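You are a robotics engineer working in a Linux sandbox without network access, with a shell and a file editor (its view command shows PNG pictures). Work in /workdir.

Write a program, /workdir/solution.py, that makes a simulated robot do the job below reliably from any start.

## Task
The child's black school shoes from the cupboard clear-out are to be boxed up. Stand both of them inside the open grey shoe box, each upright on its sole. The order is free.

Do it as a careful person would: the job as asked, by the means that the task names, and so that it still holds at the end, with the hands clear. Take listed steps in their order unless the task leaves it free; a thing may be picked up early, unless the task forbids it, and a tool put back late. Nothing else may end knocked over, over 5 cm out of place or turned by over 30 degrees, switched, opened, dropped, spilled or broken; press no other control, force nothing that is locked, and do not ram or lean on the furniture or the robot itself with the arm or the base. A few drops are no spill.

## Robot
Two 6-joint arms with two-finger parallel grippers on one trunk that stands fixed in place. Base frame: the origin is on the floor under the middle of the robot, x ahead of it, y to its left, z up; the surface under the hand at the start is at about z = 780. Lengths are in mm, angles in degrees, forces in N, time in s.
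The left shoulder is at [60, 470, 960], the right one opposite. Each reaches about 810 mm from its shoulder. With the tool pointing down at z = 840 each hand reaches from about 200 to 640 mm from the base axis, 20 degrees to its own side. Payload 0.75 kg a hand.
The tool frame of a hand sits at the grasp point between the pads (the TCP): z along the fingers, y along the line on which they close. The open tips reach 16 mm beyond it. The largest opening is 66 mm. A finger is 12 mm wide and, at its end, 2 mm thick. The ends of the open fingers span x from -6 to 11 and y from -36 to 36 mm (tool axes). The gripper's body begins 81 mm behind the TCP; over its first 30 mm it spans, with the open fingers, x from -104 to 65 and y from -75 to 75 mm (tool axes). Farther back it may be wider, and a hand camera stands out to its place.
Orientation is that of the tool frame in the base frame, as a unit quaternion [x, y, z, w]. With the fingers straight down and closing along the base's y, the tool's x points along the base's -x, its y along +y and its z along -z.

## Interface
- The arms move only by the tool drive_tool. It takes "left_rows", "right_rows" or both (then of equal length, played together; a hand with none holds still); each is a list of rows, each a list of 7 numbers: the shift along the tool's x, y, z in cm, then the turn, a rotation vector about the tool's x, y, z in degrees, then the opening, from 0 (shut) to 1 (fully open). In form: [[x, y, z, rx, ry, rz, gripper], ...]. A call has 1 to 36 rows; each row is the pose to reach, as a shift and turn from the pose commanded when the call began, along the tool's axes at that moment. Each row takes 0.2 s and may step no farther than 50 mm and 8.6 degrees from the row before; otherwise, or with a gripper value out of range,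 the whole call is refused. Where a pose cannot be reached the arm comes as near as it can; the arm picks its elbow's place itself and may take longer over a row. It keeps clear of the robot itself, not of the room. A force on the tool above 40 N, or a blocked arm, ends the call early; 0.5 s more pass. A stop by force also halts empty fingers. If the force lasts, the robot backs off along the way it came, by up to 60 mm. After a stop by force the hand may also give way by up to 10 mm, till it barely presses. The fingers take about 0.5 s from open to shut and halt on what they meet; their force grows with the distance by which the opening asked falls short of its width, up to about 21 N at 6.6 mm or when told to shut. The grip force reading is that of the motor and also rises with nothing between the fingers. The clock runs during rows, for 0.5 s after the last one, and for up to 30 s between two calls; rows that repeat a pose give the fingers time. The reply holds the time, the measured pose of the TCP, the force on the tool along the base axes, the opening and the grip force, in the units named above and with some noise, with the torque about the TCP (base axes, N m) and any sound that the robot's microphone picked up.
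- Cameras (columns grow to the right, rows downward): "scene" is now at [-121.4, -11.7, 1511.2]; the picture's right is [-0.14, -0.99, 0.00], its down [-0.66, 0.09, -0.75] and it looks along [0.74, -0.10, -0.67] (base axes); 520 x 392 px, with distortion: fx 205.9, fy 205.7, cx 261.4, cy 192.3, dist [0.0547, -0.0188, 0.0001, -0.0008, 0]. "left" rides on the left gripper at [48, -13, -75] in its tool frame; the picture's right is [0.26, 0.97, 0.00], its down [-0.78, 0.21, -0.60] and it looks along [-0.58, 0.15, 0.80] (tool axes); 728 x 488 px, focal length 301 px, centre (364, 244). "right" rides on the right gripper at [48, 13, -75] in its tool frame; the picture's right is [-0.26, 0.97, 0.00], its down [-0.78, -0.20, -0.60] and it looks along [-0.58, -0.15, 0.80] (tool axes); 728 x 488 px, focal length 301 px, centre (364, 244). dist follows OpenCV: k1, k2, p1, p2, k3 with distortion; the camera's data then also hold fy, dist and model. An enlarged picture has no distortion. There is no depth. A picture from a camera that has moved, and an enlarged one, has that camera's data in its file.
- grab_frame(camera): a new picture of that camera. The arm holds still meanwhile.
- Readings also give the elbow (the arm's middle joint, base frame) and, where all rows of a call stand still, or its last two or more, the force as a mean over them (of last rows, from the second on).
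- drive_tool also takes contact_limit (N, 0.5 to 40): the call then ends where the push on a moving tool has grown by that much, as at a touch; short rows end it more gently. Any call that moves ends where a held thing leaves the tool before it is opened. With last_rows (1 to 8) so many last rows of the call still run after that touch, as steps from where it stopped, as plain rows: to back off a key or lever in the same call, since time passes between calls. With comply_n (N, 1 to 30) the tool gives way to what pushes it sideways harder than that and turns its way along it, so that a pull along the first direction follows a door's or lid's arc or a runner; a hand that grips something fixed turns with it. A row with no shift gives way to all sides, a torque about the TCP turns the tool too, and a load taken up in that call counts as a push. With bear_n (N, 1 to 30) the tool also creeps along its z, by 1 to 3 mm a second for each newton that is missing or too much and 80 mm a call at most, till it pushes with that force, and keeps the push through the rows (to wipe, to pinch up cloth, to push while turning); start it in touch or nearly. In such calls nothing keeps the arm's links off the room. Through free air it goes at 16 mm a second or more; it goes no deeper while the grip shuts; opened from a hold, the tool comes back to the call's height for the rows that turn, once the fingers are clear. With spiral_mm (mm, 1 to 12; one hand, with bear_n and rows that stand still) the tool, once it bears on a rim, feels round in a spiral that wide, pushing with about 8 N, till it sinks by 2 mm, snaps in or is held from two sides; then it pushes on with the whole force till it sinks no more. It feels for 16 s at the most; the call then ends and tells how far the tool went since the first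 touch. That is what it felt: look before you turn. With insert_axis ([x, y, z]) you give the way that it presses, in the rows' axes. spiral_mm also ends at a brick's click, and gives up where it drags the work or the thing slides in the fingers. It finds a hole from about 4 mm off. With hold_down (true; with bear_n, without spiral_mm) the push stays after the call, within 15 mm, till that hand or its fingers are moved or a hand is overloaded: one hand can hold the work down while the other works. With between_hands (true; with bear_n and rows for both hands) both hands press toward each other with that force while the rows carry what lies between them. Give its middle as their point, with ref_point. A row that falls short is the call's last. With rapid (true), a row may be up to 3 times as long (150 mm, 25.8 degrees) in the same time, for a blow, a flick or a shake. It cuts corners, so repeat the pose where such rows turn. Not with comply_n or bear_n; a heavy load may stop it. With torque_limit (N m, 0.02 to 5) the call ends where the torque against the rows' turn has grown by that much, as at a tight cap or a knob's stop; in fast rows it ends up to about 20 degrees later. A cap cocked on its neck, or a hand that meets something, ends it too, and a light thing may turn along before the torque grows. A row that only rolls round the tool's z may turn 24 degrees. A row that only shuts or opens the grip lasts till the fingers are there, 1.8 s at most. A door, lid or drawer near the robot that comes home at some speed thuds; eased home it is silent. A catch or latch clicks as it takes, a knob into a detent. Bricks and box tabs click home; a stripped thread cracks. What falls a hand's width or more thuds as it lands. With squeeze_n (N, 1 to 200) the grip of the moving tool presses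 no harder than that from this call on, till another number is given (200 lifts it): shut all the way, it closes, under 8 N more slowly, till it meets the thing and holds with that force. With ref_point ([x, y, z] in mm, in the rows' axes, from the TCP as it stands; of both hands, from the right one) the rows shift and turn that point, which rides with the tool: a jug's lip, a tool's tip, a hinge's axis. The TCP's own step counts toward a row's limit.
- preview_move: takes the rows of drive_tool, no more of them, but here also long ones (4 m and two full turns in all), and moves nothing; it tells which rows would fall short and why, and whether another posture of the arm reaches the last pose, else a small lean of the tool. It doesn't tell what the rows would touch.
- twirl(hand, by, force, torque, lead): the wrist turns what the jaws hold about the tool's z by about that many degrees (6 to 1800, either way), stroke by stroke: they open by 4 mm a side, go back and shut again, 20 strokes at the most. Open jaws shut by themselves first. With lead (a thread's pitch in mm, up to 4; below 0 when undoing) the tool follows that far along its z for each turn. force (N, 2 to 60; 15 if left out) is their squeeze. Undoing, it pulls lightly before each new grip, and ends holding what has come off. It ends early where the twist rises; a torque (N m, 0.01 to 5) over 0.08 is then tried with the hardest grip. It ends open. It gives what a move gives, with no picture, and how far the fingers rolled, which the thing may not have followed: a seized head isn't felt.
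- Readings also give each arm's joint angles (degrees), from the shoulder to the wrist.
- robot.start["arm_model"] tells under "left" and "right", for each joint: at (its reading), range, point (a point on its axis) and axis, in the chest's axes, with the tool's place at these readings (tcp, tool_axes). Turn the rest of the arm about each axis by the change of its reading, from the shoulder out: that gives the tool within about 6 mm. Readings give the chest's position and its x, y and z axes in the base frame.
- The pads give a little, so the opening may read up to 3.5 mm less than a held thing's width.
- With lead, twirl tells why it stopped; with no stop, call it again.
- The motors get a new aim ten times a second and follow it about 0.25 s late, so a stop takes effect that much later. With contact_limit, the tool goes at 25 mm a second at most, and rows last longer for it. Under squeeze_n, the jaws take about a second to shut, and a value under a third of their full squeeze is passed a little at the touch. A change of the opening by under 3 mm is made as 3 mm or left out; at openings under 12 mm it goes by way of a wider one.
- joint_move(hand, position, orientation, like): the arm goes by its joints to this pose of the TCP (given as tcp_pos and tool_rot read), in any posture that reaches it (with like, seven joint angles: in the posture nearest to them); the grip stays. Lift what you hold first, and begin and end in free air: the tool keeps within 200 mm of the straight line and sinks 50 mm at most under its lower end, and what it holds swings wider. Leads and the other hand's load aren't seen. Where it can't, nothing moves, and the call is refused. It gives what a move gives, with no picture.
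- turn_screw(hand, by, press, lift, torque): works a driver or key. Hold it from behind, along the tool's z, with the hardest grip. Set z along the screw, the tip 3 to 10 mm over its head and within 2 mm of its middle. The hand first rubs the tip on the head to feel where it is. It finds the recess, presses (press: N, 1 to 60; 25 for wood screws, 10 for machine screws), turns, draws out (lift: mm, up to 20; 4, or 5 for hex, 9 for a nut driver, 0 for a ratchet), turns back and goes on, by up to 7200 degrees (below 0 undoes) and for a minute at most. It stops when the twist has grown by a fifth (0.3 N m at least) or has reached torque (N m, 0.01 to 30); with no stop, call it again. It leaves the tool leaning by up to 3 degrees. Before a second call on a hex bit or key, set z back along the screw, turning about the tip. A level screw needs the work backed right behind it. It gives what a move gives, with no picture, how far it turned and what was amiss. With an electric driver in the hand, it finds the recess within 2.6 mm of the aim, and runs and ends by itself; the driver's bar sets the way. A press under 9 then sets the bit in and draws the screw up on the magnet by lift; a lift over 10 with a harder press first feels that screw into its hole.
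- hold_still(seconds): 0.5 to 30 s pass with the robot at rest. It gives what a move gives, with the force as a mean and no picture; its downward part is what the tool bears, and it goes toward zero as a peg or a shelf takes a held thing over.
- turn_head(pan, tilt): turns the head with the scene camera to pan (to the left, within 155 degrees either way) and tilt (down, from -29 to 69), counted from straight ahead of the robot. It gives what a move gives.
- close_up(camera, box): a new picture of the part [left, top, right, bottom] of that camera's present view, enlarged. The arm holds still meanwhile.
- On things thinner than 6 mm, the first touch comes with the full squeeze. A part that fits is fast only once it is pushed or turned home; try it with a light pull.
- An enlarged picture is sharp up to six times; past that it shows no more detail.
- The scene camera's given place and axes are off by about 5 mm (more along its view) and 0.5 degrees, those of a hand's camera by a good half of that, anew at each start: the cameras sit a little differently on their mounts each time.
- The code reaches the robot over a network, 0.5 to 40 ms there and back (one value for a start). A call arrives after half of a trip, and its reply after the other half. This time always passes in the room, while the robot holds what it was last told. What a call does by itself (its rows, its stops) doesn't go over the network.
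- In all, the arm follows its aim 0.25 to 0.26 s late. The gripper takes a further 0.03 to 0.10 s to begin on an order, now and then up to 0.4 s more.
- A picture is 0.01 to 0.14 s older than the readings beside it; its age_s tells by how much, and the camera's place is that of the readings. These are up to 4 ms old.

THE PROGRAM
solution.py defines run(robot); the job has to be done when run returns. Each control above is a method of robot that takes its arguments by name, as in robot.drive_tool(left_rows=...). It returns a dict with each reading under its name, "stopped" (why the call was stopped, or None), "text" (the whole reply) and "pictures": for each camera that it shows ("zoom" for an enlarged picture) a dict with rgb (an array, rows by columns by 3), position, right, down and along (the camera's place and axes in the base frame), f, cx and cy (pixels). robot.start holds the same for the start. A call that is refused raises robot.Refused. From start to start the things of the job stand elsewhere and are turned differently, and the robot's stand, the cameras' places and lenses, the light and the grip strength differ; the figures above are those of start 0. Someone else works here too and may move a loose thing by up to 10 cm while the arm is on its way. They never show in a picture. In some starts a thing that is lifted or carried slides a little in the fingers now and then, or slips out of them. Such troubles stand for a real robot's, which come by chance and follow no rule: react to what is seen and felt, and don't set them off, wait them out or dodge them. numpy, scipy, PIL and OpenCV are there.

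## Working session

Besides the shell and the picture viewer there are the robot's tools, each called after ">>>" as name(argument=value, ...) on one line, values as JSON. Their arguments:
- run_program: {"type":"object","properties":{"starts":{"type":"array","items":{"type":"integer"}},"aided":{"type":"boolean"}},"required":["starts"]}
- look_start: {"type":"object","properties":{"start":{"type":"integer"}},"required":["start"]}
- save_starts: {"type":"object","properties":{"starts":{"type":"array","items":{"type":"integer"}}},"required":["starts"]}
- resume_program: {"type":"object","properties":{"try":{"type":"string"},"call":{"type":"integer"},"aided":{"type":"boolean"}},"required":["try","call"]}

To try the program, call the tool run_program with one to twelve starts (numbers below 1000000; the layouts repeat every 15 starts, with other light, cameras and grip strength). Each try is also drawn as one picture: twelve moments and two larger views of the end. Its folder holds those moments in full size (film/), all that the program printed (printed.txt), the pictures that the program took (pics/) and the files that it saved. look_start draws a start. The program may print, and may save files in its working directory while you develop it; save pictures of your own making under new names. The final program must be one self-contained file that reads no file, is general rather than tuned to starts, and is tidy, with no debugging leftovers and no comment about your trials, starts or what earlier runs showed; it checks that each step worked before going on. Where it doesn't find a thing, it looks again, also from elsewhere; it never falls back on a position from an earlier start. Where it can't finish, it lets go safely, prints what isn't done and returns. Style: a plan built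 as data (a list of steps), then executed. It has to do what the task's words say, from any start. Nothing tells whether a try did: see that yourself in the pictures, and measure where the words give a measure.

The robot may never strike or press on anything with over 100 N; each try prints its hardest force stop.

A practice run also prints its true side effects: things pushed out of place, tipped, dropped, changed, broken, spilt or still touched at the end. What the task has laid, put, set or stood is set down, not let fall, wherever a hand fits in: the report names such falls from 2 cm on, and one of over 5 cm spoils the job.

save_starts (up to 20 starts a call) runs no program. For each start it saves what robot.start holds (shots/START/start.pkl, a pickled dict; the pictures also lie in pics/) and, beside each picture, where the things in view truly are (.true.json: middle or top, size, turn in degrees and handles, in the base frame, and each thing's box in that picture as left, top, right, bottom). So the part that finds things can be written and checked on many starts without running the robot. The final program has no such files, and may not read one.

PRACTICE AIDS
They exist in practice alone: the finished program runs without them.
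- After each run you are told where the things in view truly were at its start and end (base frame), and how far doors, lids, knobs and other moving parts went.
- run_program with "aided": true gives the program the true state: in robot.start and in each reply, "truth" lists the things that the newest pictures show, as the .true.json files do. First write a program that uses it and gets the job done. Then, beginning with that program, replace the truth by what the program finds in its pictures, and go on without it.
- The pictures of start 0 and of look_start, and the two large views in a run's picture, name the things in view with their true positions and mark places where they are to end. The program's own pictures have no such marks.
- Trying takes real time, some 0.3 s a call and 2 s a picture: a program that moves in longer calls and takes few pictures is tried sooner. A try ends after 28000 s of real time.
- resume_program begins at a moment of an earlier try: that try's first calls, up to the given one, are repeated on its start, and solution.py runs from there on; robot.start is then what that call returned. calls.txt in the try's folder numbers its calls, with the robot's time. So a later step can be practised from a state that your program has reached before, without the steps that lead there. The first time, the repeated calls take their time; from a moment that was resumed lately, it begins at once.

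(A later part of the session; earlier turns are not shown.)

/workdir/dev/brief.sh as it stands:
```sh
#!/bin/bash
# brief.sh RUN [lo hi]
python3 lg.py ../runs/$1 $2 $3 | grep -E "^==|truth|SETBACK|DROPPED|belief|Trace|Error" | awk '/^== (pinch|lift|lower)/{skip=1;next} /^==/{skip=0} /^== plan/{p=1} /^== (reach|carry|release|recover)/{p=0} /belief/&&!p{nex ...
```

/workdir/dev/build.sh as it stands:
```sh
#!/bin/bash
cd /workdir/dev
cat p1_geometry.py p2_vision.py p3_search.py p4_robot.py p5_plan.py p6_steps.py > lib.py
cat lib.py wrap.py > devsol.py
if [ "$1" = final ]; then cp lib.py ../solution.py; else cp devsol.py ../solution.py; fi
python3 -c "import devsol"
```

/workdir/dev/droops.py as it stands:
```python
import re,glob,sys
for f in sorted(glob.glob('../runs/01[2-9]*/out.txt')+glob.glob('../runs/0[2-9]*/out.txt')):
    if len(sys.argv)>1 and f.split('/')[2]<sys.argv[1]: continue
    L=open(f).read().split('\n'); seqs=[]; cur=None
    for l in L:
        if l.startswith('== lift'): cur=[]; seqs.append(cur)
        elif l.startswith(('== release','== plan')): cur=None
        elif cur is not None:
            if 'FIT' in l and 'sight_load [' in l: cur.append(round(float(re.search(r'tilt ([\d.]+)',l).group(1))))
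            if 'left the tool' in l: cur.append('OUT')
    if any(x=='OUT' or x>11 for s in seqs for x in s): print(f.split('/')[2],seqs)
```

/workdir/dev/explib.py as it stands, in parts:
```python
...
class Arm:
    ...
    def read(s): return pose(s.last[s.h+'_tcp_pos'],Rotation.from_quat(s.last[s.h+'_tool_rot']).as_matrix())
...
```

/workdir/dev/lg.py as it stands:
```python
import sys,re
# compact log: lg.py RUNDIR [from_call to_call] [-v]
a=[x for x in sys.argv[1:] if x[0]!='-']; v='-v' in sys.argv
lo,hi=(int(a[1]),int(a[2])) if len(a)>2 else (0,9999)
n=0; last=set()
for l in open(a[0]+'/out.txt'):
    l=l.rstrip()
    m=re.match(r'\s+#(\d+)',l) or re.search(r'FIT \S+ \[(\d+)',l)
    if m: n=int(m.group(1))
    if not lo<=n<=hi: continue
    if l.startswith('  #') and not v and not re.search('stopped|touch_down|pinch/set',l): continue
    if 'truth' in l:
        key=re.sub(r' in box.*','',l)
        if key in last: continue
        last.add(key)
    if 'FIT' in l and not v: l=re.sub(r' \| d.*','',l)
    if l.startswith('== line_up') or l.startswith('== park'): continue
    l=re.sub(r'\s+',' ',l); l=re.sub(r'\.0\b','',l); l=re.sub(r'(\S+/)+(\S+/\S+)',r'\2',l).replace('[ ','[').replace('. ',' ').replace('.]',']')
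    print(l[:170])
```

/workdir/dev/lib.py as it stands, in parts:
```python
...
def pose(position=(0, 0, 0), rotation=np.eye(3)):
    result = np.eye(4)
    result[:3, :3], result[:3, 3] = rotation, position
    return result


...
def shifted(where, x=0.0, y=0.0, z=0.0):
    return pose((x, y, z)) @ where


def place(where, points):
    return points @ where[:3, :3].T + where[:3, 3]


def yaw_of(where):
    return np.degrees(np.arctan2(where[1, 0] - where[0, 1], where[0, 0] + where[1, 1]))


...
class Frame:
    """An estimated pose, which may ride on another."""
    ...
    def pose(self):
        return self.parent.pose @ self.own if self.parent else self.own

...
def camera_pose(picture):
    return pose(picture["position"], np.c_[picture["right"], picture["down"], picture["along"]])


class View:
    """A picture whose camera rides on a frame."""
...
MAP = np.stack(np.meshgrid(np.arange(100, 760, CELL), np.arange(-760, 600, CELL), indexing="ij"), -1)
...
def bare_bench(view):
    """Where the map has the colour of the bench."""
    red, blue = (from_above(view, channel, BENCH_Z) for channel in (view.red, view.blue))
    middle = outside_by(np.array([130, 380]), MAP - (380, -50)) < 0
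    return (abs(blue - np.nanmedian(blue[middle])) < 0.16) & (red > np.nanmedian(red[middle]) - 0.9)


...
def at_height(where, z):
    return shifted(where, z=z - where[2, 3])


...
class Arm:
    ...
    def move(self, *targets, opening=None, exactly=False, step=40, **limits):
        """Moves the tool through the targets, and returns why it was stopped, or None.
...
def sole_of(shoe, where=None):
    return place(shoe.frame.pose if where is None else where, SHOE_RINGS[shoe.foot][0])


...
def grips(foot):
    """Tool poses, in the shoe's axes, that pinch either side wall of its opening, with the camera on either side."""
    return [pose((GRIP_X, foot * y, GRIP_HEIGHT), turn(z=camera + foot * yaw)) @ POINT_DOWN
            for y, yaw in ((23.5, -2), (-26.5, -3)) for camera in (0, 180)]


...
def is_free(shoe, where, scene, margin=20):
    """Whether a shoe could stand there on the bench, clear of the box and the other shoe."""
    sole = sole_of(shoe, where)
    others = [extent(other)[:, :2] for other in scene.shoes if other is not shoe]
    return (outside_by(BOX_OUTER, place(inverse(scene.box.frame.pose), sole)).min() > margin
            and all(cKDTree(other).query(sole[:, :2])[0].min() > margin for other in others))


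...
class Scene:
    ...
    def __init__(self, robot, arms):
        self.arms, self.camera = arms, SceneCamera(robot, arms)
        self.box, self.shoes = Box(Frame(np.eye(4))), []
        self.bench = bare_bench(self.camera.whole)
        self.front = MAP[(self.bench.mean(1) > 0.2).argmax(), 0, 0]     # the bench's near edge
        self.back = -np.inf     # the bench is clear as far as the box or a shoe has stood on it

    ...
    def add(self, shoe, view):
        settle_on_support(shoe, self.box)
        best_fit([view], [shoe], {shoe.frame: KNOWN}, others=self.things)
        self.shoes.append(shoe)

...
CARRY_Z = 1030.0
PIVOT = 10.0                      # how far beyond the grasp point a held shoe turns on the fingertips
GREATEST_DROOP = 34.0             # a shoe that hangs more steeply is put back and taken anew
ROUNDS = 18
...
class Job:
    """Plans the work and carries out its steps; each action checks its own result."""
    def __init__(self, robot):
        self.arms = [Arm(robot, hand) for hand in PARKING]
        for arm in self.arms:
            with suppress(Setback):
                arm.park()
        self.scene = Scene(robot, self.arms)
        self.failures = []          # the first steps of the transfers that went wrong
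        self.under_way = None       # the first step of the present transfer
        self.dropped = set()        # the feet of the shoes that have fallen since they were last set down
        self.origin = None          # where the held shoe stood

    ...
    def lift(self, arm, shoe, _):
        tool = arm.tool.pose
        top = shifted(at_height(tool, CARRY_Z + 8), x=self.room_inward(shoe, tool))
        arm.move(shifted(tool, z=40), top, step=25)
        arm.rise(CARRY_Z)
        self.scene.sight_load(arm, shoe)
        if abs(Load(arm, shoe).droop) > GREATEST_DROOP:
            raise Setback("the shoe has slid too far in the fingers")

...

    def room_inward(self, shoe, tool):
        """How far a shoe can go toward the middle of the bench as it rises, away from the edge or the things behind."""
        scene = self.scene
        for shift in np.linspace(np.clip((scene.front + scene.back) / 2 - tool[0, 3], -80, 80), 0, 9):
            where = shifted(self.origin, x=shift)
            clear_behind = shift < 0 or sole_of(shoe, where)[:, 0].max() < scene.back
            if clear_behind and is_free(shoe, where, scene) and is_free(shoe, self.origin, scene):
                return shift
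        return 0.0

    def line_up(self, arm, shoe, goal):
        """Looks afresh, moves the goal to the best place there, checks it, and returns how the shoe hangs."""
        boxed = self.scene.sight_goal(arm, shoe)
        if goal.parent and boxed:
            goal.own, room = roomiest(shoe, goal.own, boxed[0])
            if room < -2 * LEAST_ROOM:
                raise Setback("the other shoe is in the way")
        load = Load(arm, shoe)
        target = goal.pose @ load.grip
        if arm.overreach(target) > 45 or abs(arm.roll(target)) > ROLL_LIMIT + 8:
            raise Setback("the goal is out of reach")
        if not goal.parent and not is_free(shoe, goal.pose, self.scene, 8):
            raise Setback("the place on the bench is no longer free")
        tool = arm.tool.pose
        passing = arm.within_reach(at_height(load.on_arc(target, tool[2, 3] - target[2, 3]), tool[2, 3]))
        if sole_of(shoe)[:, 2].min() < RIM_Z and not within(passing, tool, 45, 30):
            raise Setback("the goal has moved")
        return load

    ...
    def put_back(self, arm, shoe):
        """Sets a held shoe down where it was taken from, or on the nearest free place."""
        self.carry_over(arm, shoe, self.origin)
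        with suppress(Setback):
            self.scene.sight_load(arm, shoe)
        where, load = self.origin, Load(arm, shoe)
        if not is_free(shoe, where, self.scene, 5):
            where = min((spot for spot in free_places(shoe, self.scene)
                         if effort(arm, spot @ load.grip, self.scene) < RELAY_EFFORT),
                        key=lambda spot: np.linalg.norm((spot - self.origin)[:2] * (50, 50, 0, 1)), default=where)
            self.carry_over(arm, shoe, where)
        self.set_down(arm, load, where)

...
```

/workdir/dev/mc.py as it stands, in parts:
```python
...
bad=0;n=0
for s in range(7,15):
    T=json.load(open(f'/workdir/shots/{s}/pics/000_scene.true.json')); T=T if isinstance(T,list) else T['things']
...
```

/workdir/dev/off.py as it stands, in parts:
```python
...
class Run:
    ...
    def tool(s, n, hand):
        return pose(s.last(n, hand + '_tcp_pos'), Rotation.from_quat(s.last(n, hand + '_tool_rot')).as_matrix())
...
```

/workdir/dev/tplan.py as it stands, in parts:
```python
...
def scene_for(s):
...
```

```bash
cd /workdir/dev; python3 droops.py; ls -d ../runs/01[2-9]* ../runs/02* | wc -l; cat mc3.txt; ps aux | grep mc.py | head -3
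```

```text
012_start3 [[2, 2], [34, 35]]
012_start9 [[4, 3], ['OUT']]
014_start22 [[2, 4, 2], [12, 3, 0, 1, 0], [3, 4, 3, 3, 3]]
014_start23 [[6, 20, 8, 6, 9], [2, 7, 0, 0, 0]]
014_start24 [[2, 18, 12, 9, 6], [2, 8, 1, 2, 2]]
014_start25 [[3, 7, 4, 5, 13], ['OUT'], ['OUT'], [5, 11, 4, 4, 5]]
014_start27 [['OUT'], [6, 9, 11, 12, 9], [37, 42, 42, 38, 38]]
014_start28 [[3, 18, 11, 9, 6], [1, 6, 1, 2, 2]]
014_start30 [[3, 13, 7, 5, 5], [1, 4, 1, 2, 2]]
014_start31 [[8, 18, 12, 10, 8], [3, 15, 8, 5, 1]]
015_start14 [[3, 5, 11, 12, 17], [3, 6, 2, 1, 42]]
016_start45 [[5, 21, 13, 11, 8], [3], [2, 3, 0, 2, 4]]
016_start46 [[2, 14, 5, 3, 1], [4]]
016_start48 [[8], [2, 1, 1], [8, 20, 17, 10, 21], [3, 2, 0, 0, 8]]
016_start50 [['OUT'], [3, 4, 0, 0, 0]]
016_start51 [[3, 16, 12, 14, 14], ['OUT'], [28]]
016_start55 [[2], [3, 12, 3, 1, 3], [3, 5, 2, 2, 2]]
018_start50 [[3, 5, 0, 0, 0], ['OUT'], ['OUT'], [2, 1, 0, 0, 0], ['OUT']]
020_start51 [[42, 18, 13, 11, 11]]
023_start14 [[27, 28, 30, 21, 30], [3, 6, 2, 2, 2]]
023_start27 [[1, 6, 2, 3, 2], [56, 40, 'OUT']]
023_start3 [[3, 11, 7, 6, 7], [22, 24, 23, 23, 33]]
023_start33 [[1, 16, 6, 5, 0], [5, 16, 10, 7, 2]]
023_start34 [[1, 6, 4, 3, 3], [24, 30, 30, 29, 31]]
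023_start37 [[0, 1, 3], ['OUT'], [4, 5, 5], [17, 2, 1, 1, 3], ['OUT'], ['OUT'], [3, 5, 8, 9, 9]]
023_start38 [['OUT'], [1, 14, 12, 10, 11], [7, 12, 18, 18, 28]]
023_start50 [[5, 6, 5, 6, 4], [8, 11, 12, 11, 11]]
023_start9 [[27, 32, 30, 28, 28], [23, 28, 28, 28, 23]]
024_start3 [[33, 42], [1, 12, 7, 6, 4], [6, 10, 7, 6, 26]]
024_start9 [['OUT'], [2, 10, 10, 8, 5], [4, 6, 7, 9, 9]]
025_start39 [['OUT'], [0, 11, 9, 9, 4], [2, 5, 5, 6, 6]]
025_start47 [['OUT'], [3, 3, 4], ['OUT'], [3, 1, 3, 0, 0], ['OUT'], [0, 7, 6, 12, 11]]
025_start53 [[5, 12, 8, 7, 3], [2, 6, 1, 1, 3]]
025_start56 [[3, 11, 4, 4, 6], [48, 'OUT'], [8, 13, 12, 13, 17]]
025_start57 [['OUT'], [0, 10, 6, 5, 3], [8, 16, 14, 13, 14]]
025_start58 [[30, 17, 12, 13, 12], [4, 4, 5, 6, 5]]
027_start0 [[0, 5, 3, 4, 4], [3, 11, 7, 5, 1], [10, 8, 4, 1, 15], [11, 11, 8, 5, 0]]
027_start3 [[10, 9, 19, 21, 26], [23, 15, 15, 22, 23]]
027_start7 [['OUT'], [3, 2, 2], [12, 1, 1, 1, 1], [4, 5, 6, 5, 7]]
027_start8 [[2, 12, 5, 2, 5], [3, 4, 5, 5, 9]]
028_start59 [['OUT'], [0, 14, 0, 6, 4], ['OUT'], [0, 7, 8, 7, 7], [6, 10, 2, 8, 17]]
028_start60 [['OUT'], [2, 14, 10, 8, 4], [2, 6, 5, 5, 5]]
028_start61 [[26, 38, 39, 38, 38], ['OUT'], [4, 1, 1, 3, 12]]
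028_start63 [[4, 14, 11, 10, 7], [3, 8, 7, 5, 1]]
028_start65 [[27, 35, 34, 35, 34], ['OUT'], ['OUT'], ['OUT']]
028_start66 [[3, 13, 16, 16, 16], [26, 32, 31, 32, 34]]
028_start67 [[1, 2, 6], [14, 0, 0, 0, 0], [0, 0, 0, 0, 0]]
028_start68 [['OUT'], [4, 6, 5, 5, 6], [4, 3, 5, 5, 6]]
028_start69 [[1, 13, 10, 8, 4], [3, 16, 5, 4, 3]]
82
agent     7158  0.0  0.0   4320  2652 ?        S    20:19   0:00 grep mc.py
```

```bash
cd /workdir/dev; cat > tedge.py <<'E'
import glob,json,cv2,pickle,numpy as np
from lib import *
out=[];seen=set()
for d in sorted(glob.glob('../runs/02[3458]_start*')):
    log=pickle.load(open(d+'/log.pkl','rb'))
    f=[x for x in sorted(glob.glob(d+'/pics/*_scene.png')) if '000_' not in x][0]
    pic=[r['pictures']['scene'] for n,t,kw,r in log if n=='grab_frame' and 'scene' in r['pictures']][0]
    pic=dict(pic,rgb=cv2.imread(f)[:,:,::-1])
    fr=Frame(camera_pose(pic)); v=View(pic,fr,fr.own); b=bare_bench(v)
    s=int(d.split('start')[1])
    r=(b.mean(1)>0.2).argmax()
    ys=MAP[0,b[r:r+60].mean(0)>0.2,1]
    print(d[8:],s%15,MAP[r,0,0],ys.min(),ys.max(),end=' | ')
    if s%15 not in seen:
        seen.add(s%15); im=np.dstack([b*255]*3).astype(np.uint8); im[r]=(0,0,255); im[r+60]=(0,0,255); im[:,int((ys.max()+760)/4)]=(0,255,0); out.append(im[::-1,::-1])
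out+=[out[0]*0]*(15-len(out))
cv2.imwrite('a.png',np.vstack([np.hstack(out[i:i+5]) for i in (0,5,10)]))
E
python3 tedge.py
```

```text
023_start14 14 240.0 -760.0 340.0 | 023_start27 12 232.0 -760.0 340.0 | 023_start3 3 268.0 -760.0 340.0 | 023_start32 2 224.0 -760.0 336.0 | 023_start33 3 268.0 -760.0 344.0 | 023_start34 4 208.0 -760.0 404.0 | 023_start35 5 208.0 -760.0 384.0 | 023_start36 6 236.0 -760.0 448.0 | 023_start37 7 276.0 -760.0 340.0 | 023_start38 8 280.0 -760.0 456.0 | 023_start50 5 212.0 -760.0 400.0 | 023_start9 9 240.0 -760.0 452.0 | 024_start14 14 240.0 -760.0 340.0 | 024_start27 12 232.0 -760.0 340.0 | 024_start3 3 268.0 -760.0 340.0 | 024_start34 4 208.0 -760.0 404.0 | 024_start38 8 280.0 -760.0 456.0 | 024_start9 9 240.0 -760.0 452.0 | 025_start39 9 240.0 -760.0 456.0 | 025_start40 10 220.0 -760.0 336.0 | 025_start41 11 244.0 -760.0 436.0 | 025_start42 12 232.0 -760.0 340.0 | 025_start43 13 240.0 -760.0 400.0 | 025_start44 14 236.0 -760.0 336.0 | 025_start47 2 232.0 -760.0 348.0 | 025_start52 7 280.0 -760.0 344.0 | 025_start53 8 284.0 -760.0 456.0 | 025_start56 11 236.0 -760.0 456.0 | 025_start57 12 228.0 -760.0 328.0 | 025_start58 13 232.0 -760.0 392.0 | 028_start59 14 240.0 -760.0 344.0 | 028_start60 0 228.0 -760.0 400.0 | 028_start61 1 284.0 -760.0 396.0 | 028_start62 2 228.0 -760.0 356.0 | 028_start63 3 284.0 -760.0 344.0 | 028_start64 4 200.0 -760.0 400.0 | 028_start65 5 204.0 -760.0 396.0 | 028_start66 6 232.0 -760.0 448.0 | 028_start67 7 288.0 -760.0 356.0 | 028_start68 8 288.0 -760.0 444.0 | 028_start69 9 224.0 -760.0 436.0 | 028_start70 10 232.0 -760.0 340.0 | 
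```

View /workdir/dev/a.png

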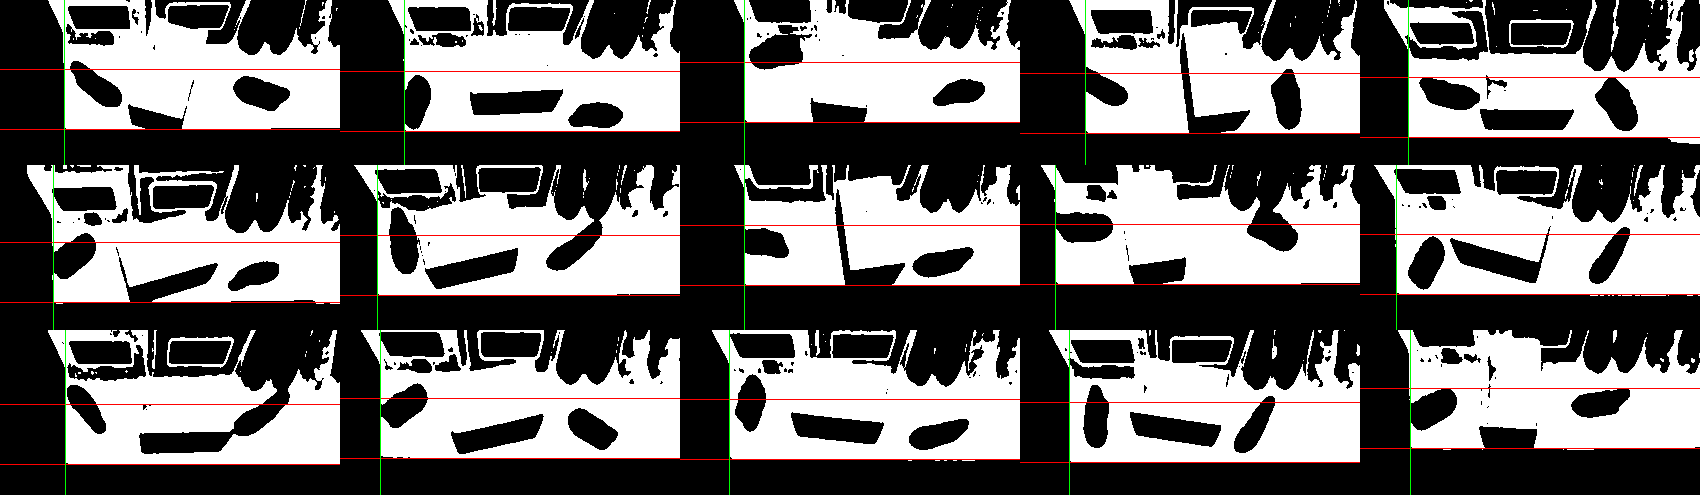

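```bash
cd /workdir/dev; python3 - <<'E'
s=open('p3_search.py').read()
s+='''

def bench_edges(bench):
    """The x of the bench's near edge, and the y of its right and of its left end."""
    near = (bench.mean(1) > 0.2).argmax()
    width = MAP[0, bench[near:near + 60].mean(0) > 0.2, 1]
    return MAP[near, 0, 0], width.min(initial=0), width.max(initial=0)
'''
open('p3_search.py','w').write(s)
s=open('p6_steps.py').read()
s=s.replace('''        self.front = MAP[(self.bench.mean(1) > 0.2).argmax(), 0, 0]     # the bench's near edge
''','''        self.front, self.right, self.left = bench_edges(self.bench)
''')
s=s.replace('''        top = shifted(at_height(tool, CARRY_Z + 8), x=self.room_inward(shoe, tool))
        arm.move(shifted(tool, z=40), top, step=25)
''','''        inward = self.way_inward(shoe, tool)
        self.origin, inland = shifted(self.origin, *inward), shifted(tool, *inward, z=45)
        arm.move(shifted(tool, z=30), inland, at_height(inland, CARRY_Z + 8), step=25)
''')
a=s.index("    def room_inward"); b=s.index("    def line_up")
s=s[:a]+'''    def way_inward(self, shoe, tool):
        """The shift that takes a shoe away from the bench's edges and the things behind, as far as the way is free."""
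        scene = self.scene
        safe = (scene.front + scene.back) / 2, np.clip(tool[1, 3], scene.right + EDGE_ROOM, scene.left - EDGE_ROOM)
        wanted = np.clip(safe - tool[:2, 3], -80, 80)
        shifts = wanted * list(product(np.linspace(0, 1, 6), repeat=2))
        for shift in shifts[np.linalg.norm(wanted - shifts, axis=1).argsort()]:
            way = [shifted(self.origin, *(share * shift)) for share in (0.5, 1)]
            clear_behind = shift[0] <= 0 or sole_of(shoe, way[-1])[:, 0].max() < scene.back
            if clear_behind and all(is_free(shoe, where, scene, 28) for where in way):
                return shift
        return 0, 0

'''+s[b:]
s=s.replace('''GREATEST_DROOP = 34.0 ''','''EDGE_ROOM = 170.0                 # how far from the bench's ends a shoe is best raised
GREATEST_DROOP = 34.0 ''')
s=s.replace("# where the held shoe stood","# where the held shoe can be put back")
s=s.replace('"""Sets a held shoe down where it was taken from, or on the nearest free place."""','"""Sets a held shoe down where it was raised, or on the nearest free place."""')
open('p6_steps.py','w').write(s)
E
./build.sh; awk 'length>120{print FILENAME": "FNR}' lib.py; pkill -f mc.py; cat mc3.txt; cat > tin.py <<'E'
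from tplan import *
left=[400,396,345,344,400,396,448,345,450,450,340,450,340,396,340]
for s in range(15):
    sc,arms=scene_for(s); sc.front=[570,620,570,620,520,520,570,620,620,570,520,570,570,570,570][s]-338; sc.right=-760; sc.left=left[s]
    j=Job.__new__(Job); j.scene=sc
    o=[]
    for sh in sc.shoes:
        j.origin=sh.frame.pose; tool=sh.frame.pose@grips(sh.foot)[0]
        o.append((np.round(tool[:2,3]),round(yaw_of(j.origin)),np.round(j.way_inward(sh,tool))))
    print(s,sc.left,*o[0],'|',*o[1])
E
python3 tin.py
```

```text
7 620 []
0 400 [425. 243.] 169 [-44. -13.] | [ 401. -333.] 150 [-20.   0.]
1 396 [415. 338.] -54 [ 22. -80.] | [ 458. -393.] 90 [-22.   0.]
2 345 [436. 300.] -115 [-43. -80.] | [ 375. -409.] -160 [18.  0.]
3 344 [515. 165.] 95 [-80.   0.] | [ 349. -472.] -75 [80.  0.]
4 400 [390. 261.] -98 [-80.  -0.] | [ 331. -380.] -137 [-23.   0.]
5 396 [367. 341.] -46 [-42. -48.] | [ 251. -366.] -70 [74.  0.]
6 448 [457. 304.] 178 [-80. -21.] | [ 431. -337.] 122 [-57.   0.]
7 345 [397. 224.] 76 [ 40. -49.] | [ 382. -473.] 97 [56.  0.]
8 450 [504. 361.] -81 [-62. -32.] | [ 458. -367.] -111 [-16.   0.]
9 450 [311. 345.] -21 [ 74. -52.] | [ 411. -392.] 151 [-25.   0.]
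10 340 [388. 242.] 34 [-33. -72.] | [ 445. -441.] 122 [-80.   0.]
11 450 [406. 378.] -44 [-35. -48.] | [ 323. -432.] 51 [48.  0.]
12 340 [299. 320.] -15 [ 54. -80.] | [ 252. -368.] -84 [80.  0.]
13 396 [398. 328.] -10 [-12. -80.] | [ 345. -455.] 100 [41.  0.]
14 340 [431. 229.] -124 [-40. -24.] | [ 356. -475.] 64 [35.  0.]
```

```bash
cd /workdir/dev; sed -i 's/^for s in range(7,15):/for s in range(8,15):/' mc.py; OMP_NUM_THREADS=1 nohup python3 mc.py 3 40 > mc3.txt 2>&1 &
sleep 1; cd /workdir/dev; ./brief.sh 028_start59 | tail -32
```

```text
 truth [345, -20, 819] -18 0 [784, 854] in box [-43.2 34.4] -2 box [377, -65], -16)
== reach right -1 [-45 26.5 43 ] yaw 3 tilt 0
!!!! SETBACK the shoe is not where it should be
 truth [326, -488, 815] 64 0 [780, 850] in box [67.6 -420.7] 80 box [377, -65], -16)
== recover
== plan
 belief 1 [351.4 -16.5 784 ] yaw -17.7 tilt 0 in box [-41.3 35.5 4 ] yaw -2.1 tilt 0
 belief -1 [331.7 -483.3 780 ] yaw 64.4 tilt 0 in box [65.1 -419.5 -0 ] yaw 80 tilt 0
== reach right -1 [-45 26.5 43 ] yaw -177 tilt 0
!!!! SETBACK the shoe slipped out of the fingers
== recover
== plan
 belief 1 [351.3 -16.3 784 ] yaw -17.7 tilt 0 in box [-41.4 35.5 4 ] yaw -2.1 tilt 0
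 belief -1 [326 -520.6 780 ] yaw 64.1 tilt 0 in box [69.7 -457 -0 ] yaw 79.7 tilt 0
== reach right -1 [-45 26.5 43 ] yaw 3 tilt 0
== carry right -1 [40.9 -46.6 4 ] yaw 6.8 tilt 0
 truth [406, -134, 1016] -10 6 [969, 1063] in box [46.9 -58.3] 6 box [377, -65], -16)
== release right -1 [40.9 -46.6 4 ] yaw 6.8 tilt 0
!!!! SETBACK the shoe does not stand as it should
== recover
== plan
 belief 1 [355.4 -18.7 784 ] yaw -18.9 tilt 0 in box [-41.7 35.2 4 ] yaw -2.4 tilt 0
 belief -1 [395.1 -119.9 791.2] yaw -6.9 tilt 8.4 in box [25.1 -50.5 11.2] yaw 9.6 tilt 8.4
== reach right -1 [-45 26.5 43 ] yaw -177 tilt 0
== carry right -1 [42.8 -46.6 4 ] yaw 6.8 tilt 0
 truth [401, -134, 1027] -12 2 [989, 1065] in box [41.7 -44.4] 8 box [377, -78], -20)
== release right -1 [39.8 -46.6 4 ] yaw 6.8 tilt 0
 truth [351, -22, 819] -20 0 [784, 854] in box [-43.4 36.9] -1 box [380, -71], -19)
 truth [411, -117, 819] -7 0 [784, 854] in box [44.3 -33.4] 12 box [380, -71], -19)
== plan
 belief 1 [356.4 -19.8 784 ] yaw -20.7 tilt 0 in box [-41.9 36.1 4 ] yaw -2.1 tilt 0
 belief -1 [417.1 -112.9 784 ] yaw -6.7 tilt 0 in box [45.3 -32.7 4 ] yaw 11.9 tilt 0
```

>>> run_program(starts=[71,72,73,74,75,76,77,78,79,80,81,83], aided=true)

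```text
start 71: the program ran to its end; ended at 127 s after 121 calls; force stops 0; side effects: none; picture: runs/029_start71/film.png
truly, at the start (base frame, mm): school shoe middle [422.0, 330.0, 815.0], turned -44.0 degrees; shoe box top [371.0, -4.0, 784.0], turned -77.0 degrees; school shoe middle [333.0, -382.0, 815.0], turned 51.0 degrees; shoe box middle [371.0, -4.0, 838.0], turned -77.0 degrees; trainer middle [645.0, -296.0, 836.0], turned 179.0 degrees
truly, at the end (base frame, mm): school shoe middle [418.0, -20.0, 819.0], turned -86.0 degrees; shoe box top [371.0, 3.0, 784.0], turned -78.0 degrees; school shoe middle [327.0, 24.0, 819.0], turned 94.0 degrees
Setback: the shoe is not where it should be
Both shoes stand in the box.

start 72: the program ran to its end; ended at 173 s after 164 calls; force stops 0; side effects: none; picture: runs/029_start72/film.png
truly, at the start (base frame, mm): school shoe middle [336.0, 286.0, 815.0], turned -15.0 degrees; shoe box top [396.0, -86.0, 784.0], turned 93.0 degrees; school shoe middle [280.0, -410.0, 815.0], turned -84.0 degrees; shoe box middle [396.0, -86.0, 838.0], turned 93.0 degrees; trainer middle [645.0, -396.0, 836.0], turned 179.0 degrees
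truly, at the end (base frame, mm): school shoe middle [366.0, -48.0, 819.0], turned -104.0 degrees; school shoe middle [439.0, -123.0, 819.0], turned -94.0 degrees
Setback: the shoe slipped out of the fingers
Setback: the shoe slipped out of the fingers
Both shoes stand in the box.

start 73: the program ran to its end; ended at 121 s after 122 calls; force stops 0; side effects: none; picture: runs/029_start73/film.png
truly, at the start (base frame, mm): school shoe middle [438.0, 297.0, 815.0], turned -10.0 degrees; shoe box top [401.0, -41.0, 784.0], turned 84.0 degrees; school shoe middle [314.0, -415.0, 815.0], turned 100.0 degrees; shoe box middle [401.0, -41.0, 838.0], turned 84.0 degrees; trainer middle [645.0, -346.0, 836.0], turned 179.0 degrees; trainer middle [645.0, -459.0, 836.0], turned -178.0 degrees
truly, at the end (base frame, mm): school shoe middle [361.0, -66.0, 819.0], turned -88.0 degrees; shoe box top [401.0, -38.0, 784.0], turned 84.0 degrees; school shoe middle [446.0, -8.0, 819.0], turned 90.0 degrees
Setback: the shoe is not where it should be
Both shoes stand in the box.

start 74: the program ran to its end; ended at 144 s after 129 calls; force stops 0; side effects: none; picture: runs/029_start74/film.png
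truly, at the start (base frame, mm): school shoe middle [386.0, 205.0, 815.0], turned -124.0 degrees; shoe box top [374.0, -62.0, 784.0], turned -16.0 degrees; school shoe middle [355.0, -424.0, 815.0], turned 64.0 degrees; shoe box middle [374.0, -62.0, 838.0], turned -16.0 degrees; trainer middle [645.0, -396.0, 836.0], turned 179.0 degrees; trainer middle [645.0, -509.0, 836.0], turned -178.0 degrees
truly, at the end (base frame, mm): school shoe middle [337.0, -71.0, 819.0], turned -26.0 degrees; shoe box top [379.0, -59.0, 784.0], turned -14.0 degrees; school shoe middle [436.0, -23.0, 819.0], turned -17.0 degrees
Setback: the shoe is not where it should be
Both shoes stand in the box.

start 75: the program ran to its end; ended at 133 s after 135 calls; force stops 0; side effects: none; picture: runs/029_start75/film.png
truly, at the start (base frame, mm): school shoe middle [385.0, 275.0, 815.0], turned 169.0 degrees; shoe box top [410.0, -41.0, 784.0], turned -99.0 degrees; school shoe middle [350.0, -331.0, 815.0], turned 150.0 degrees; shoe box middle [410.0, -41.0, 838.0], turned -99.0 degrees; trainer middle [645.0, -346.0, 836.0], turned 179.0 degrees; trainer middle [645.0, -459.0, 836.0], turned -178.0 degrees; charity box middle [790.0, 220.0, 865.0], turned -90.0 degrees
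truly, at the end (base frame, mm): school shoe middle [388.0, 0.0, 819.0], turned -121.0 degrees; school shoe middle [444.0, -85.0, 819.0], turned -107.0 degrees
Setback: the shoe slipped out of the fingers
Both shoes stand in the box.

start 76: the program ran to its end; ended at 133 s after 134 calls; force stops 0; side effects: none; picture: runs/029_start76/film.png
truly, at the start (base frame, mm): school shoe middle [422.0, 288.0, 815.0], turned -54.0 degrees; shoe box top [431.0, -8.0, 784.0], turned -3.0 degrees; school shoe middle [435.0, -348.0, 815.0], turned 90.0 degrees; shoe box middle [431.0, -8.0, 838.0], turned -3.0 degrees
truly, at the end (base frame, mm): school shoe middle [452.0, 26.0, 819.0], turned -11.0 degrees; shoe box top [429.0, -9.0, 784.0], turned -4.0 degrees; school shoe middle [378.0, -47.0, 819.0], turned 169.0 degrees
Setback: the shoe slipped out of the fingers
Both shoes stand in the box.

start 77: the program ran to its end; ended at 184 s after 167 calls; force stops 0; side effects: none; picture: runs/029_start77/film.png
truly, at the start (base frame, mm): school shoe middle [396.0, 269.0, 815.0], turned -115.0 degrees; shoe box top [388.0, -149.0, 784.0], turned -173.0 degrees; school shoe middle [341.0, -446.0, 815.0], turned -160.0 degrees; shoe box middle [388.0, -149.0, 838.0], turned -173.0 degrees; trainer middle [645.0, -396.0, 836.0], turned 179.0 degrees; trainer middle [645.0, -509.0, 836.0], turned -178.0 degrees
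truly, at the end (base frame, mm): school shoe middle [434.0, -179.0, 819.0], turned 15.0 degrees; school shoe middle [354.0, -112.0, 819.0], turned -163.0 degrees
Setback: the shoe is not where it should be
Both shoes stand in the box.

start 78: the program ran to its end; ended at 198 s after 177 calls; force stops 0; side effects: none; picture: runs/029_start78/film.png
truly, at the start (base frame, mm): school shoe middle [534.0, 212.0, 815.0], turned 95.0 degrees; shoe box top [420.0, -52.0, 784.0], turned -7.0 degrees; school shoe middle [383.0, -509.0, 815.0], turned -75.0 degrees; shoe box middle [420.0, -52.0, 838.0], turned -7.0 degrees; trainer middle [695.0, -396.0, 836.0], turned 179.0 degrees; trainer middle [695.0, -509.0, 836.0], turned -178.0 degrees
truly, at the end (base frame, mm): school shoe middle [453.0, -98.0, 819.0], turned 0.0 degrees; shoe box top [424.0, -54.0, 784.0], turned -7.0 degrees; school shoe middle [387.0, -20.0, 819.0], turned 11.0 degrees
Setback: the shoe is not where it should be
Both shoes stand in the box.

start 79: the program ran to its end; ended at 192 s after 177 calls; force stops 0; side effects: none; picture: runs/029_start79/film.png
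truly, at the start (base frame, mm): school shoe middle [360.0, 220.0, 815.0], turned -98.0 degrees; shoe box top [335.0, -68.0, 784.0], turned 90.0 degrees; school shoe middle [314.0, -427.0, 815.0], turned -137.0 degrees; shoe box middle [335.0, -68.0, 838.0], turned 90.0 degrees; trainer middle [595.0, -346.0, 836.0], turned 179.0 degrees; trainer middle [595.0, -459.0, 836.0], turned -178.0 degrees; smooth leather loafer middle [600.0, -591.0, 823.0], turned 179.0 degrees
truly, at the end (base frame, mm): school shoe middle [309.0, -29.0, 819.0], turned -108.0 degrees; school shoe middle [382.0, -103.0, 819.0], turned -97.0 degrees
Setback: the shoe did not come to rest where it should
Both shoes stand in the box.

start 80: the program ran to its end; ended at 116 s after 109 calls; force stops 0; side effects: none; picture: runs/029_start80/film.png
truly, at the start (base frame, mm): school shoe middle [381.0, 293.0, 815.0], turned -46.0 degrees; shoe box top [325.0, -51.0, 784.0], turned -75.0 degrees; school shoe middle [288.0, -400.0, 815.0], turned -70.0 degrees; shoe box middle [325.0, -51.0, 838.0], turned -75.0 degrees; trainer middle [595.0, -346.0, 836.0], turned 179.0 degrees; trainer middle [595.0, -459.0, 836.0], turned -178.0 degrees; charity box middle [740.0, 220.0, 865.0], turned -90.0 degrees; keep box middle [740.0, -115.0, 865.0], turned -90.0 degrees
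truly, at the end (base frame, mm): school shoe middle [292.0, -8.0, 819.0], turned -98.0 degrees; school shoe middle [376.0, -77.0, 819.0], turned -84.0 degrees
Both shoes stand in the box.

start 81: the program ran to its end; ended at 137 s after 128 calls; force stops 0; side effects: none; picture: runs/029_start81/film.png
truly, at the start (base frame, mm): school shoe middle [413.0, 329.0, 815.0], turned 178.0 degrees; shoe box top [382.0, 80.0, 784.0], turned 102.0 degrees; school shoe middle [387.0, -311.0, 815.0], turned 122.0 degrees; shoe box middle [382.0, 80.0, 838.0], turned 102.0 degrees; trainer middle [645.0, -296.0, 836.0], turned 179.0 degrees
truly, at the end (base frame, mm): school shoe middle [409.0, 130.0, 819.0], turned 110.0 degrees; shoe box top [382.0, 81.0, 784.0], turned 102.0 degrees; school shoe middle [362.0, 36.0, 819.0], turned 119.0 degrees
Setback: the shoe is not where it should be
Both shoes stand in the box.

start 83: the program ran to its end; ended at 146 s after 129 calls; force stops 0; side effects: none; picture: runs/029_start83/film.png
truly, at the start (base frame, mm): school shoe middle [488.0, 313.0, 815.0], turned -81.0 degrees; shoe box top [436.0, 52.0, 784.0], turned -172.0 degrees; school shoe middle [464.0, -417.0, 815.0], turned -111.0 degrees; shoe box middle [436.0, 52.0, 838.0], turned -172.0 degrees; trainer middle [695.0, -296.0, 836.0], turned 179.0 degrees; trainer middle [695.0, -409.0, 836.0], turned -178.0 degrees
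truly, at the end (base frame, mm): school shoe middle [478.0, 94.0, 819.0], turned -4.0 degrees; shoe box top [438.0, 50.0, 784.0], turned -173.0 degrees; school shoe middle [402.0, 8.0, 819.0], turned 12.0 degrees
Setback: the shoe is not where it should be
Both shoes stand in the box.
```

```bash
cd /workdir/dev; cat mc3.txt; ./brief.sh 029_start79; python3 lg.py ../runs/029_start79 | grep -B32 -A14 SETBACK | cut -c1-180; ./brief.sh 029_start78
```

```text
8 620 []
9 570 []
== plan
 belief 1 [362.6 231.2 780 ] yaw -98 tilt 0 in box [289.1 -23.2 -0 ] yaw 172.5 tilt 0
 belief -1 [316.1 -417.9 780 ] yaw -137.1 tilt 0 in box [-360.5 16.7 0 ] yaw 133.5 tilt 0
 truth [360, 220, 815] -98 0 [780, 850]
 truth [314, -427, 815] -137 0 [780, 850]
== reach left 1 [-45 -26.5 43 ] yaw 177 tilt 0
== carry left 1 [41.2 27.2 4 ] yaw 163.7 tilt 0
 truth [307, -20, 1029] -107 2 [992, 1067] in box [48 28] 163 box [335, -68], 90)
== release left 1 [41.2 27.2 4 ] yaw 163.7 tilt 0
 truth [308, -31, 819] -108 0 [784, 854] in box [38.5 28.7] 163 box [336, -70], 89)
== reach right -1 [-45 -23.5 43 ] yaw 2 tilt 0
== carry right -1 [-39.5 -40.8 4 ] yaw 172.3 tilt 0
 truth [379, -112, 1032] -98 4 [993, 1071] in box [-41.2 -43.7] 173 box [336, -70], 89)
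!!!! SETBACK the shoe did not come to rest where it should
== recover
 truth [305, -425, 815] -135 0 [780, 850]
== plan
 belief 1 [313 -18.7 784 ] yaw -107.8 tilt 0 in box [39.8 26.5 4 ] yaw 162.8 tilt 0
 belief -1 [308.1 -416.2 780 ] yaw -135 tilt 0 in box [-357.8 27.2 0 ] yaw 135.6 tilt 0
== reach right -1 [-45 -23.5 43 ] yaw -178 tilt 0
== carry right -1 [-39.5 -40.8 4 ] yaw 172.3 tilt 0
 truth [376, -107, 1033] -98 4 [994, 1072] in box [-37.3 -39.7] 173 box [337, -69], 89)
== release right -1 [-39.5 -40.8 4 ] yaw 172.3 tilt 0
 truth [382, -103, 819] -97 0 [784, 854] in box [-32.2 -46.6] 174 box [336, -70], 89)
== plan
 belief 1 [313.5 -20 784 ] yaw -106.9 tilt 0 in box [39.5 25.8 4 ] yaw 163.7 tilt 0
 belief -1 [385.2 -93.5 784 ] yaw -97.4 tilt 0 in box [-33.2 -46.7 4 ] yaw 173.3 tilt 0
== lift right -1
 FIT sight_load/sight_box [71] Box 0.73 [0.73] [337.8 -59.8 780 ] yaw 89.4 tilt 0
 FIT lift/sight_load [70, 71] Shoe -1 0.82 [0.73, 0.86] [309.9 -423 985.6] yaw -134.7 tilt 1.6
 belief -1 [309.9 -423 985.6] yaw -134.7 tilt 1.6 in box [-363.4 23.9 205.6] yaw 135.9 tilt 1.6
 truth [307, -431, 1020] -134 1 [984, 1057] in box [-361.5 22.7] 137 ([336, -70], 89)
== carry right -1 [-39.5 -40.8 4 ] yaw 172.3 tilt 0
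 belief -1 [380.8 -103.5 997.7] yaw -98.9 tilt 1.2 in box [-43.2 -43.5 217.7] yaw 171.7 tilt 1.2
 truth [379, -112, 1032] -98 4 [993, 1071] in box [-41.2 -43.7] 173 ([336, -70], 89)
== lower right -1 [-39.5 -40.8 4 ] yaw 172.3 tilt 0
 FIT sight_load/sight_box [74] Box 0.82 [0.82] [337.5 -59.9 780 ] yaw 89.4 tilt 0
 FIT sight_goal/sight_load [73, 74] Shoe -1 0.7 [0.71, 0.69] [386 -102.4 997.2] yaw -99 tilt 3.6
 FIT line_up/sight_goal [73, 74] Box 0.8 [0.73, 0.81, 0.71, 0.7, 0.74, 0.85] [337.5 -59.9 780 ] yaw 89.4 tilt 0
 belief -1 [385.2 -102.3 998.4] yaw -99.1 tilt 3.9 in box [-41.8 -48.1 218.4] yaw 171.5 tilt 3.9
 truth [379, -111, 1032] -98 4 [993, 1071] in box [-40.2 -43.7] 173 ([336, -70], 89)
 FIT sight_load/sight_box [80] Box 0.89 [0.89] [337.5 -60 780 ] yaw 89.4 tilt 0
 FIT sight_goal/sight_load [79, 80] Shoe -1 0.83 [0.7, 0.89] [377.2 -100.4 915.1] yaw -97.8 tilt 0.5
 FIT line_up/sight_goal [79, 80] Box 0.89 [0.87, 0.89, 0.69, 0.89, 0.8, 0.86] [337.6 -60 780 ] yaw 89.4 tilt 0
 belief -1 [376.1 -100.1 916.5] yaw -97.9 tilt 0.6 in box [-39.7 -39 136.5] yaw 172.7 tilt 0.6
 truth [373, -110, 950] -97 1 [914, 985] in box [-39.3 -37.7] 174 ([336, -70], 89)
 FIT sight_load/sight_box [88] Box 0.91 [0.91] [337.5 -60 780 ] yaw 89.4 tilt 0
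 FIT sight_goal/sight_load [87, 88] Shoe -1 0.72 [0.57, 0.81] [378.9 -99.9 890 ] yaw -98.3 tilt 0.4
 FIT line_up/sight_goal [87, 88] Box 0.85 [0.23, 0.9, 0.6, 0.58, 0.78, 0.85] [337.5 -59.9 780 ] yaw 89.4 tilt 0
 belief -1 [387.3 -105.5 902 ] yaw -99.7 tilt 14 in box [-45.1 -50.3 122 ] yaw 170.9 tilt 14
 truth [375, -110, 925] -97 1 [889, 961] in box [-39.3 -39.7] 174 ([336, -70], 89)
 FIT sight_load/sight_box [94] Box 0.87 [0.87] [337.5 -59.9 780 ] yaw 89.4 tilt 0
 FIT sight_goal/sight_load [93, 94] Shoe -1 0.64 [0.61, 0.66] [370.8 -105.8 845.6] yaw -103.8 tilt 15.1
 FIT line_up/sight_goal [93, 94] Box 0.81 [0, 0.87, 0.63, 0.67, 0.73, 0.78] [337.5 -59.9 780 ] yaw 89.4 tilt 0
 belief -1 [369 -105.5 847.7] yaw -104.8 tilt 15.6 in box [-45.3 -32 67.7] yaw 165.8 tilt 15.6
 truth [366, -105, 863] -95 2 [825, 901] in box [-34.5 -30.6] 176 ([336, -70], 89)
 #97 t=106.3 move/drive right 8 [345.2 -49.7 847 ] F [-11.5, -17.8, -2.7] w 3.3 33 8 stopped in row 4 (right hand): the force on the tool changed by as much as
 #98 t=108.5 move/drive right 8 [350 -48.7 842.7] F [7, 5.7, 23.1] w 3.5 32.5 35
 #99 t=109.2 move/drive right 1 [351.4 -49.3 844.3] F [-12.1, -18, -0.9] w 3.3 33.7
!!!! SETBACK the shoe did not come to rest where it should
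 belief -1 [386.2 -101.4 817.1] yaw -97.3 tilt 16.2 in box [-40.9 -49.1 37.1] yaw 173.2 tilt 16.2
 truth [309, -28, 819] -108 0 [784, 854] in box [40.5 28.7] 163 ([337, -69], 89)
 truth [381, -100, 829] -88 4 [786, 872] in box [-30.2 -44.5] -177 ([337, -69], 89)
== recover
 FIT sight_load/sight_box [103] Box 0.72 [0.72] [338.4 -58.2 780 ] yaw 89.4 tilt 0
 FIT put_back/sight_load [102, 103] Shoe -1 0.76 [0.6, 0.82] [309 -411 982.5] yaw -127.6 tilt 4.6
 #115 t=130.4 move/drive right 8 [317.7 -372 825.3] F [-2.4, 0.9, -0.7] w 3.5 33.3 8 stopped in row 8 (right hand): the force on the tool changed by as much as
 #116 t=131.2 move/drive right 1 [320.8 -370.9 826.3] F [-12.9, -6, 3.5] w 3.3 32.6
 truth [305, -425, 815] -135 0 [780, 850] in box [0 0] 0 []
== plan
 FIT survey/find_box [123] Box 0.81 [0.81] [339.1 -58.8 780 ] yaw 89.4 tilt 0
 FIT survey/find_shoes [124] Shoe 1 0.87 [0.87] [312.5 -18.2 785 ] yaw -107.2 tilt 0.8
 FIT find_shoes/add [124] Shoe 1 0.85 [0.85] [313 -18.7 784 ] yaw -107.8 tilt 0
 FIT survey/find_shoes [125] Shoe -1 0.9 [0.9] [307.1 -415.5 781.3] yaw -135.2 tilt 0.3
== plan
 belief -1 [389.8 -505.8 780 ] yaw -74.7 tilt 0 in box [23.3 -456.8 -0 ] yaw -67.9 tilt 0
 belief 1 [534.9 214 780 ] yaw 95.5 tilt 0 in box [81.5 275.2 0 ] yaw 102.4 tilt 0
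 truth [534, 212, 815] 95 0 [780, 850]
 truth [383, -509, 815] -75 0 [780, 850]
== reach left 1 [-45 23.5 43 ] yaw 178 tilt 0
== carry left 1 [-41.2 -27.2 4 ] yaw -16.3 tilt 0
 truth [359, -45, 1048] -22 11 [993, 1103] in box [-61.4 -0.5] -15 box [420, -52], -7)
== release left 1 [-41.2 -27.2 4 ] yaw -16.3 tilt 0
 truth [374, -62, 819] -17 0 [784, 854] in box [-44.4 -15.5] -10 box [420, -52], -7)
== reach right -1 [-45 -23.5 43 ] yaw 2 tilt 0
!!!! SETBACK the shoe is not where it should be
 truth [390, -598, 815] -75 0 [780, 850] in box [36.8 -545.6] -68 box [420, -52], -7)
== recover
== plan
 belief 1 [377.8 -59 784 ] yaw -16 tilt 0 in box [-43.5 -15.3 4 ] yaw -9.2 tilt 0
 belief -1 [398.1 -593.1 780 ] yaw -74.3 tilt 0 in box [40.2 -543.2 -0 ] yaw -67.5 tilt 0
== reach right 1 [-45 23.5 43 ] yaw 178 tilt 0
== carry right 1 [39.5 -40.8 4 ] yaw 7.7 tilt 0
 truth [441, -104, 1028] 0 3 [988, 1068] in box [27.8 -46 ] 7 box [419, -55], -7)
== release right 1 [39.5 -40.8 4 ] yaw 7.7 tilt 0
 truth [450, -97, 819] 0 0 [784, 854] in box [34 -39.1] 7 box [421, -54], -7)
== reach right -1 [-45 -23.5 43 ] yaw -178 tilt 0
== carry right -1 [-41.2 27.2 4 ] yaw 16.3 tilt 0
 truth [369, -41, 1046] 9 3 [1006, 1086] in box [-53.2 6.6] 16 box [421, -54], -7)
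== release right -1 [-41.2 26.2 4 ] yaw 19.3 tilt 0
 truth [453, -98, 819] 0 0 [784, 854] in box [34.1 -40.1] 7 box [424, -54], -7)
 truth [387, -20, 819] 11 0 [784, 854] in box [-40.9 29.2] 18 box [424, -54], -7)
== plan
 belief 1 [456.7 -96.6 784 ] yaw 1 tilt 0 in box [35.3 -40.1 4 ] yaw 7.9 tilt 0
 belief -1 [389.3 -18.8 784 ] yaw 11.6 tilt 0 in box [-41.1 29 4 ] yaw 18.6 tilt 0
```

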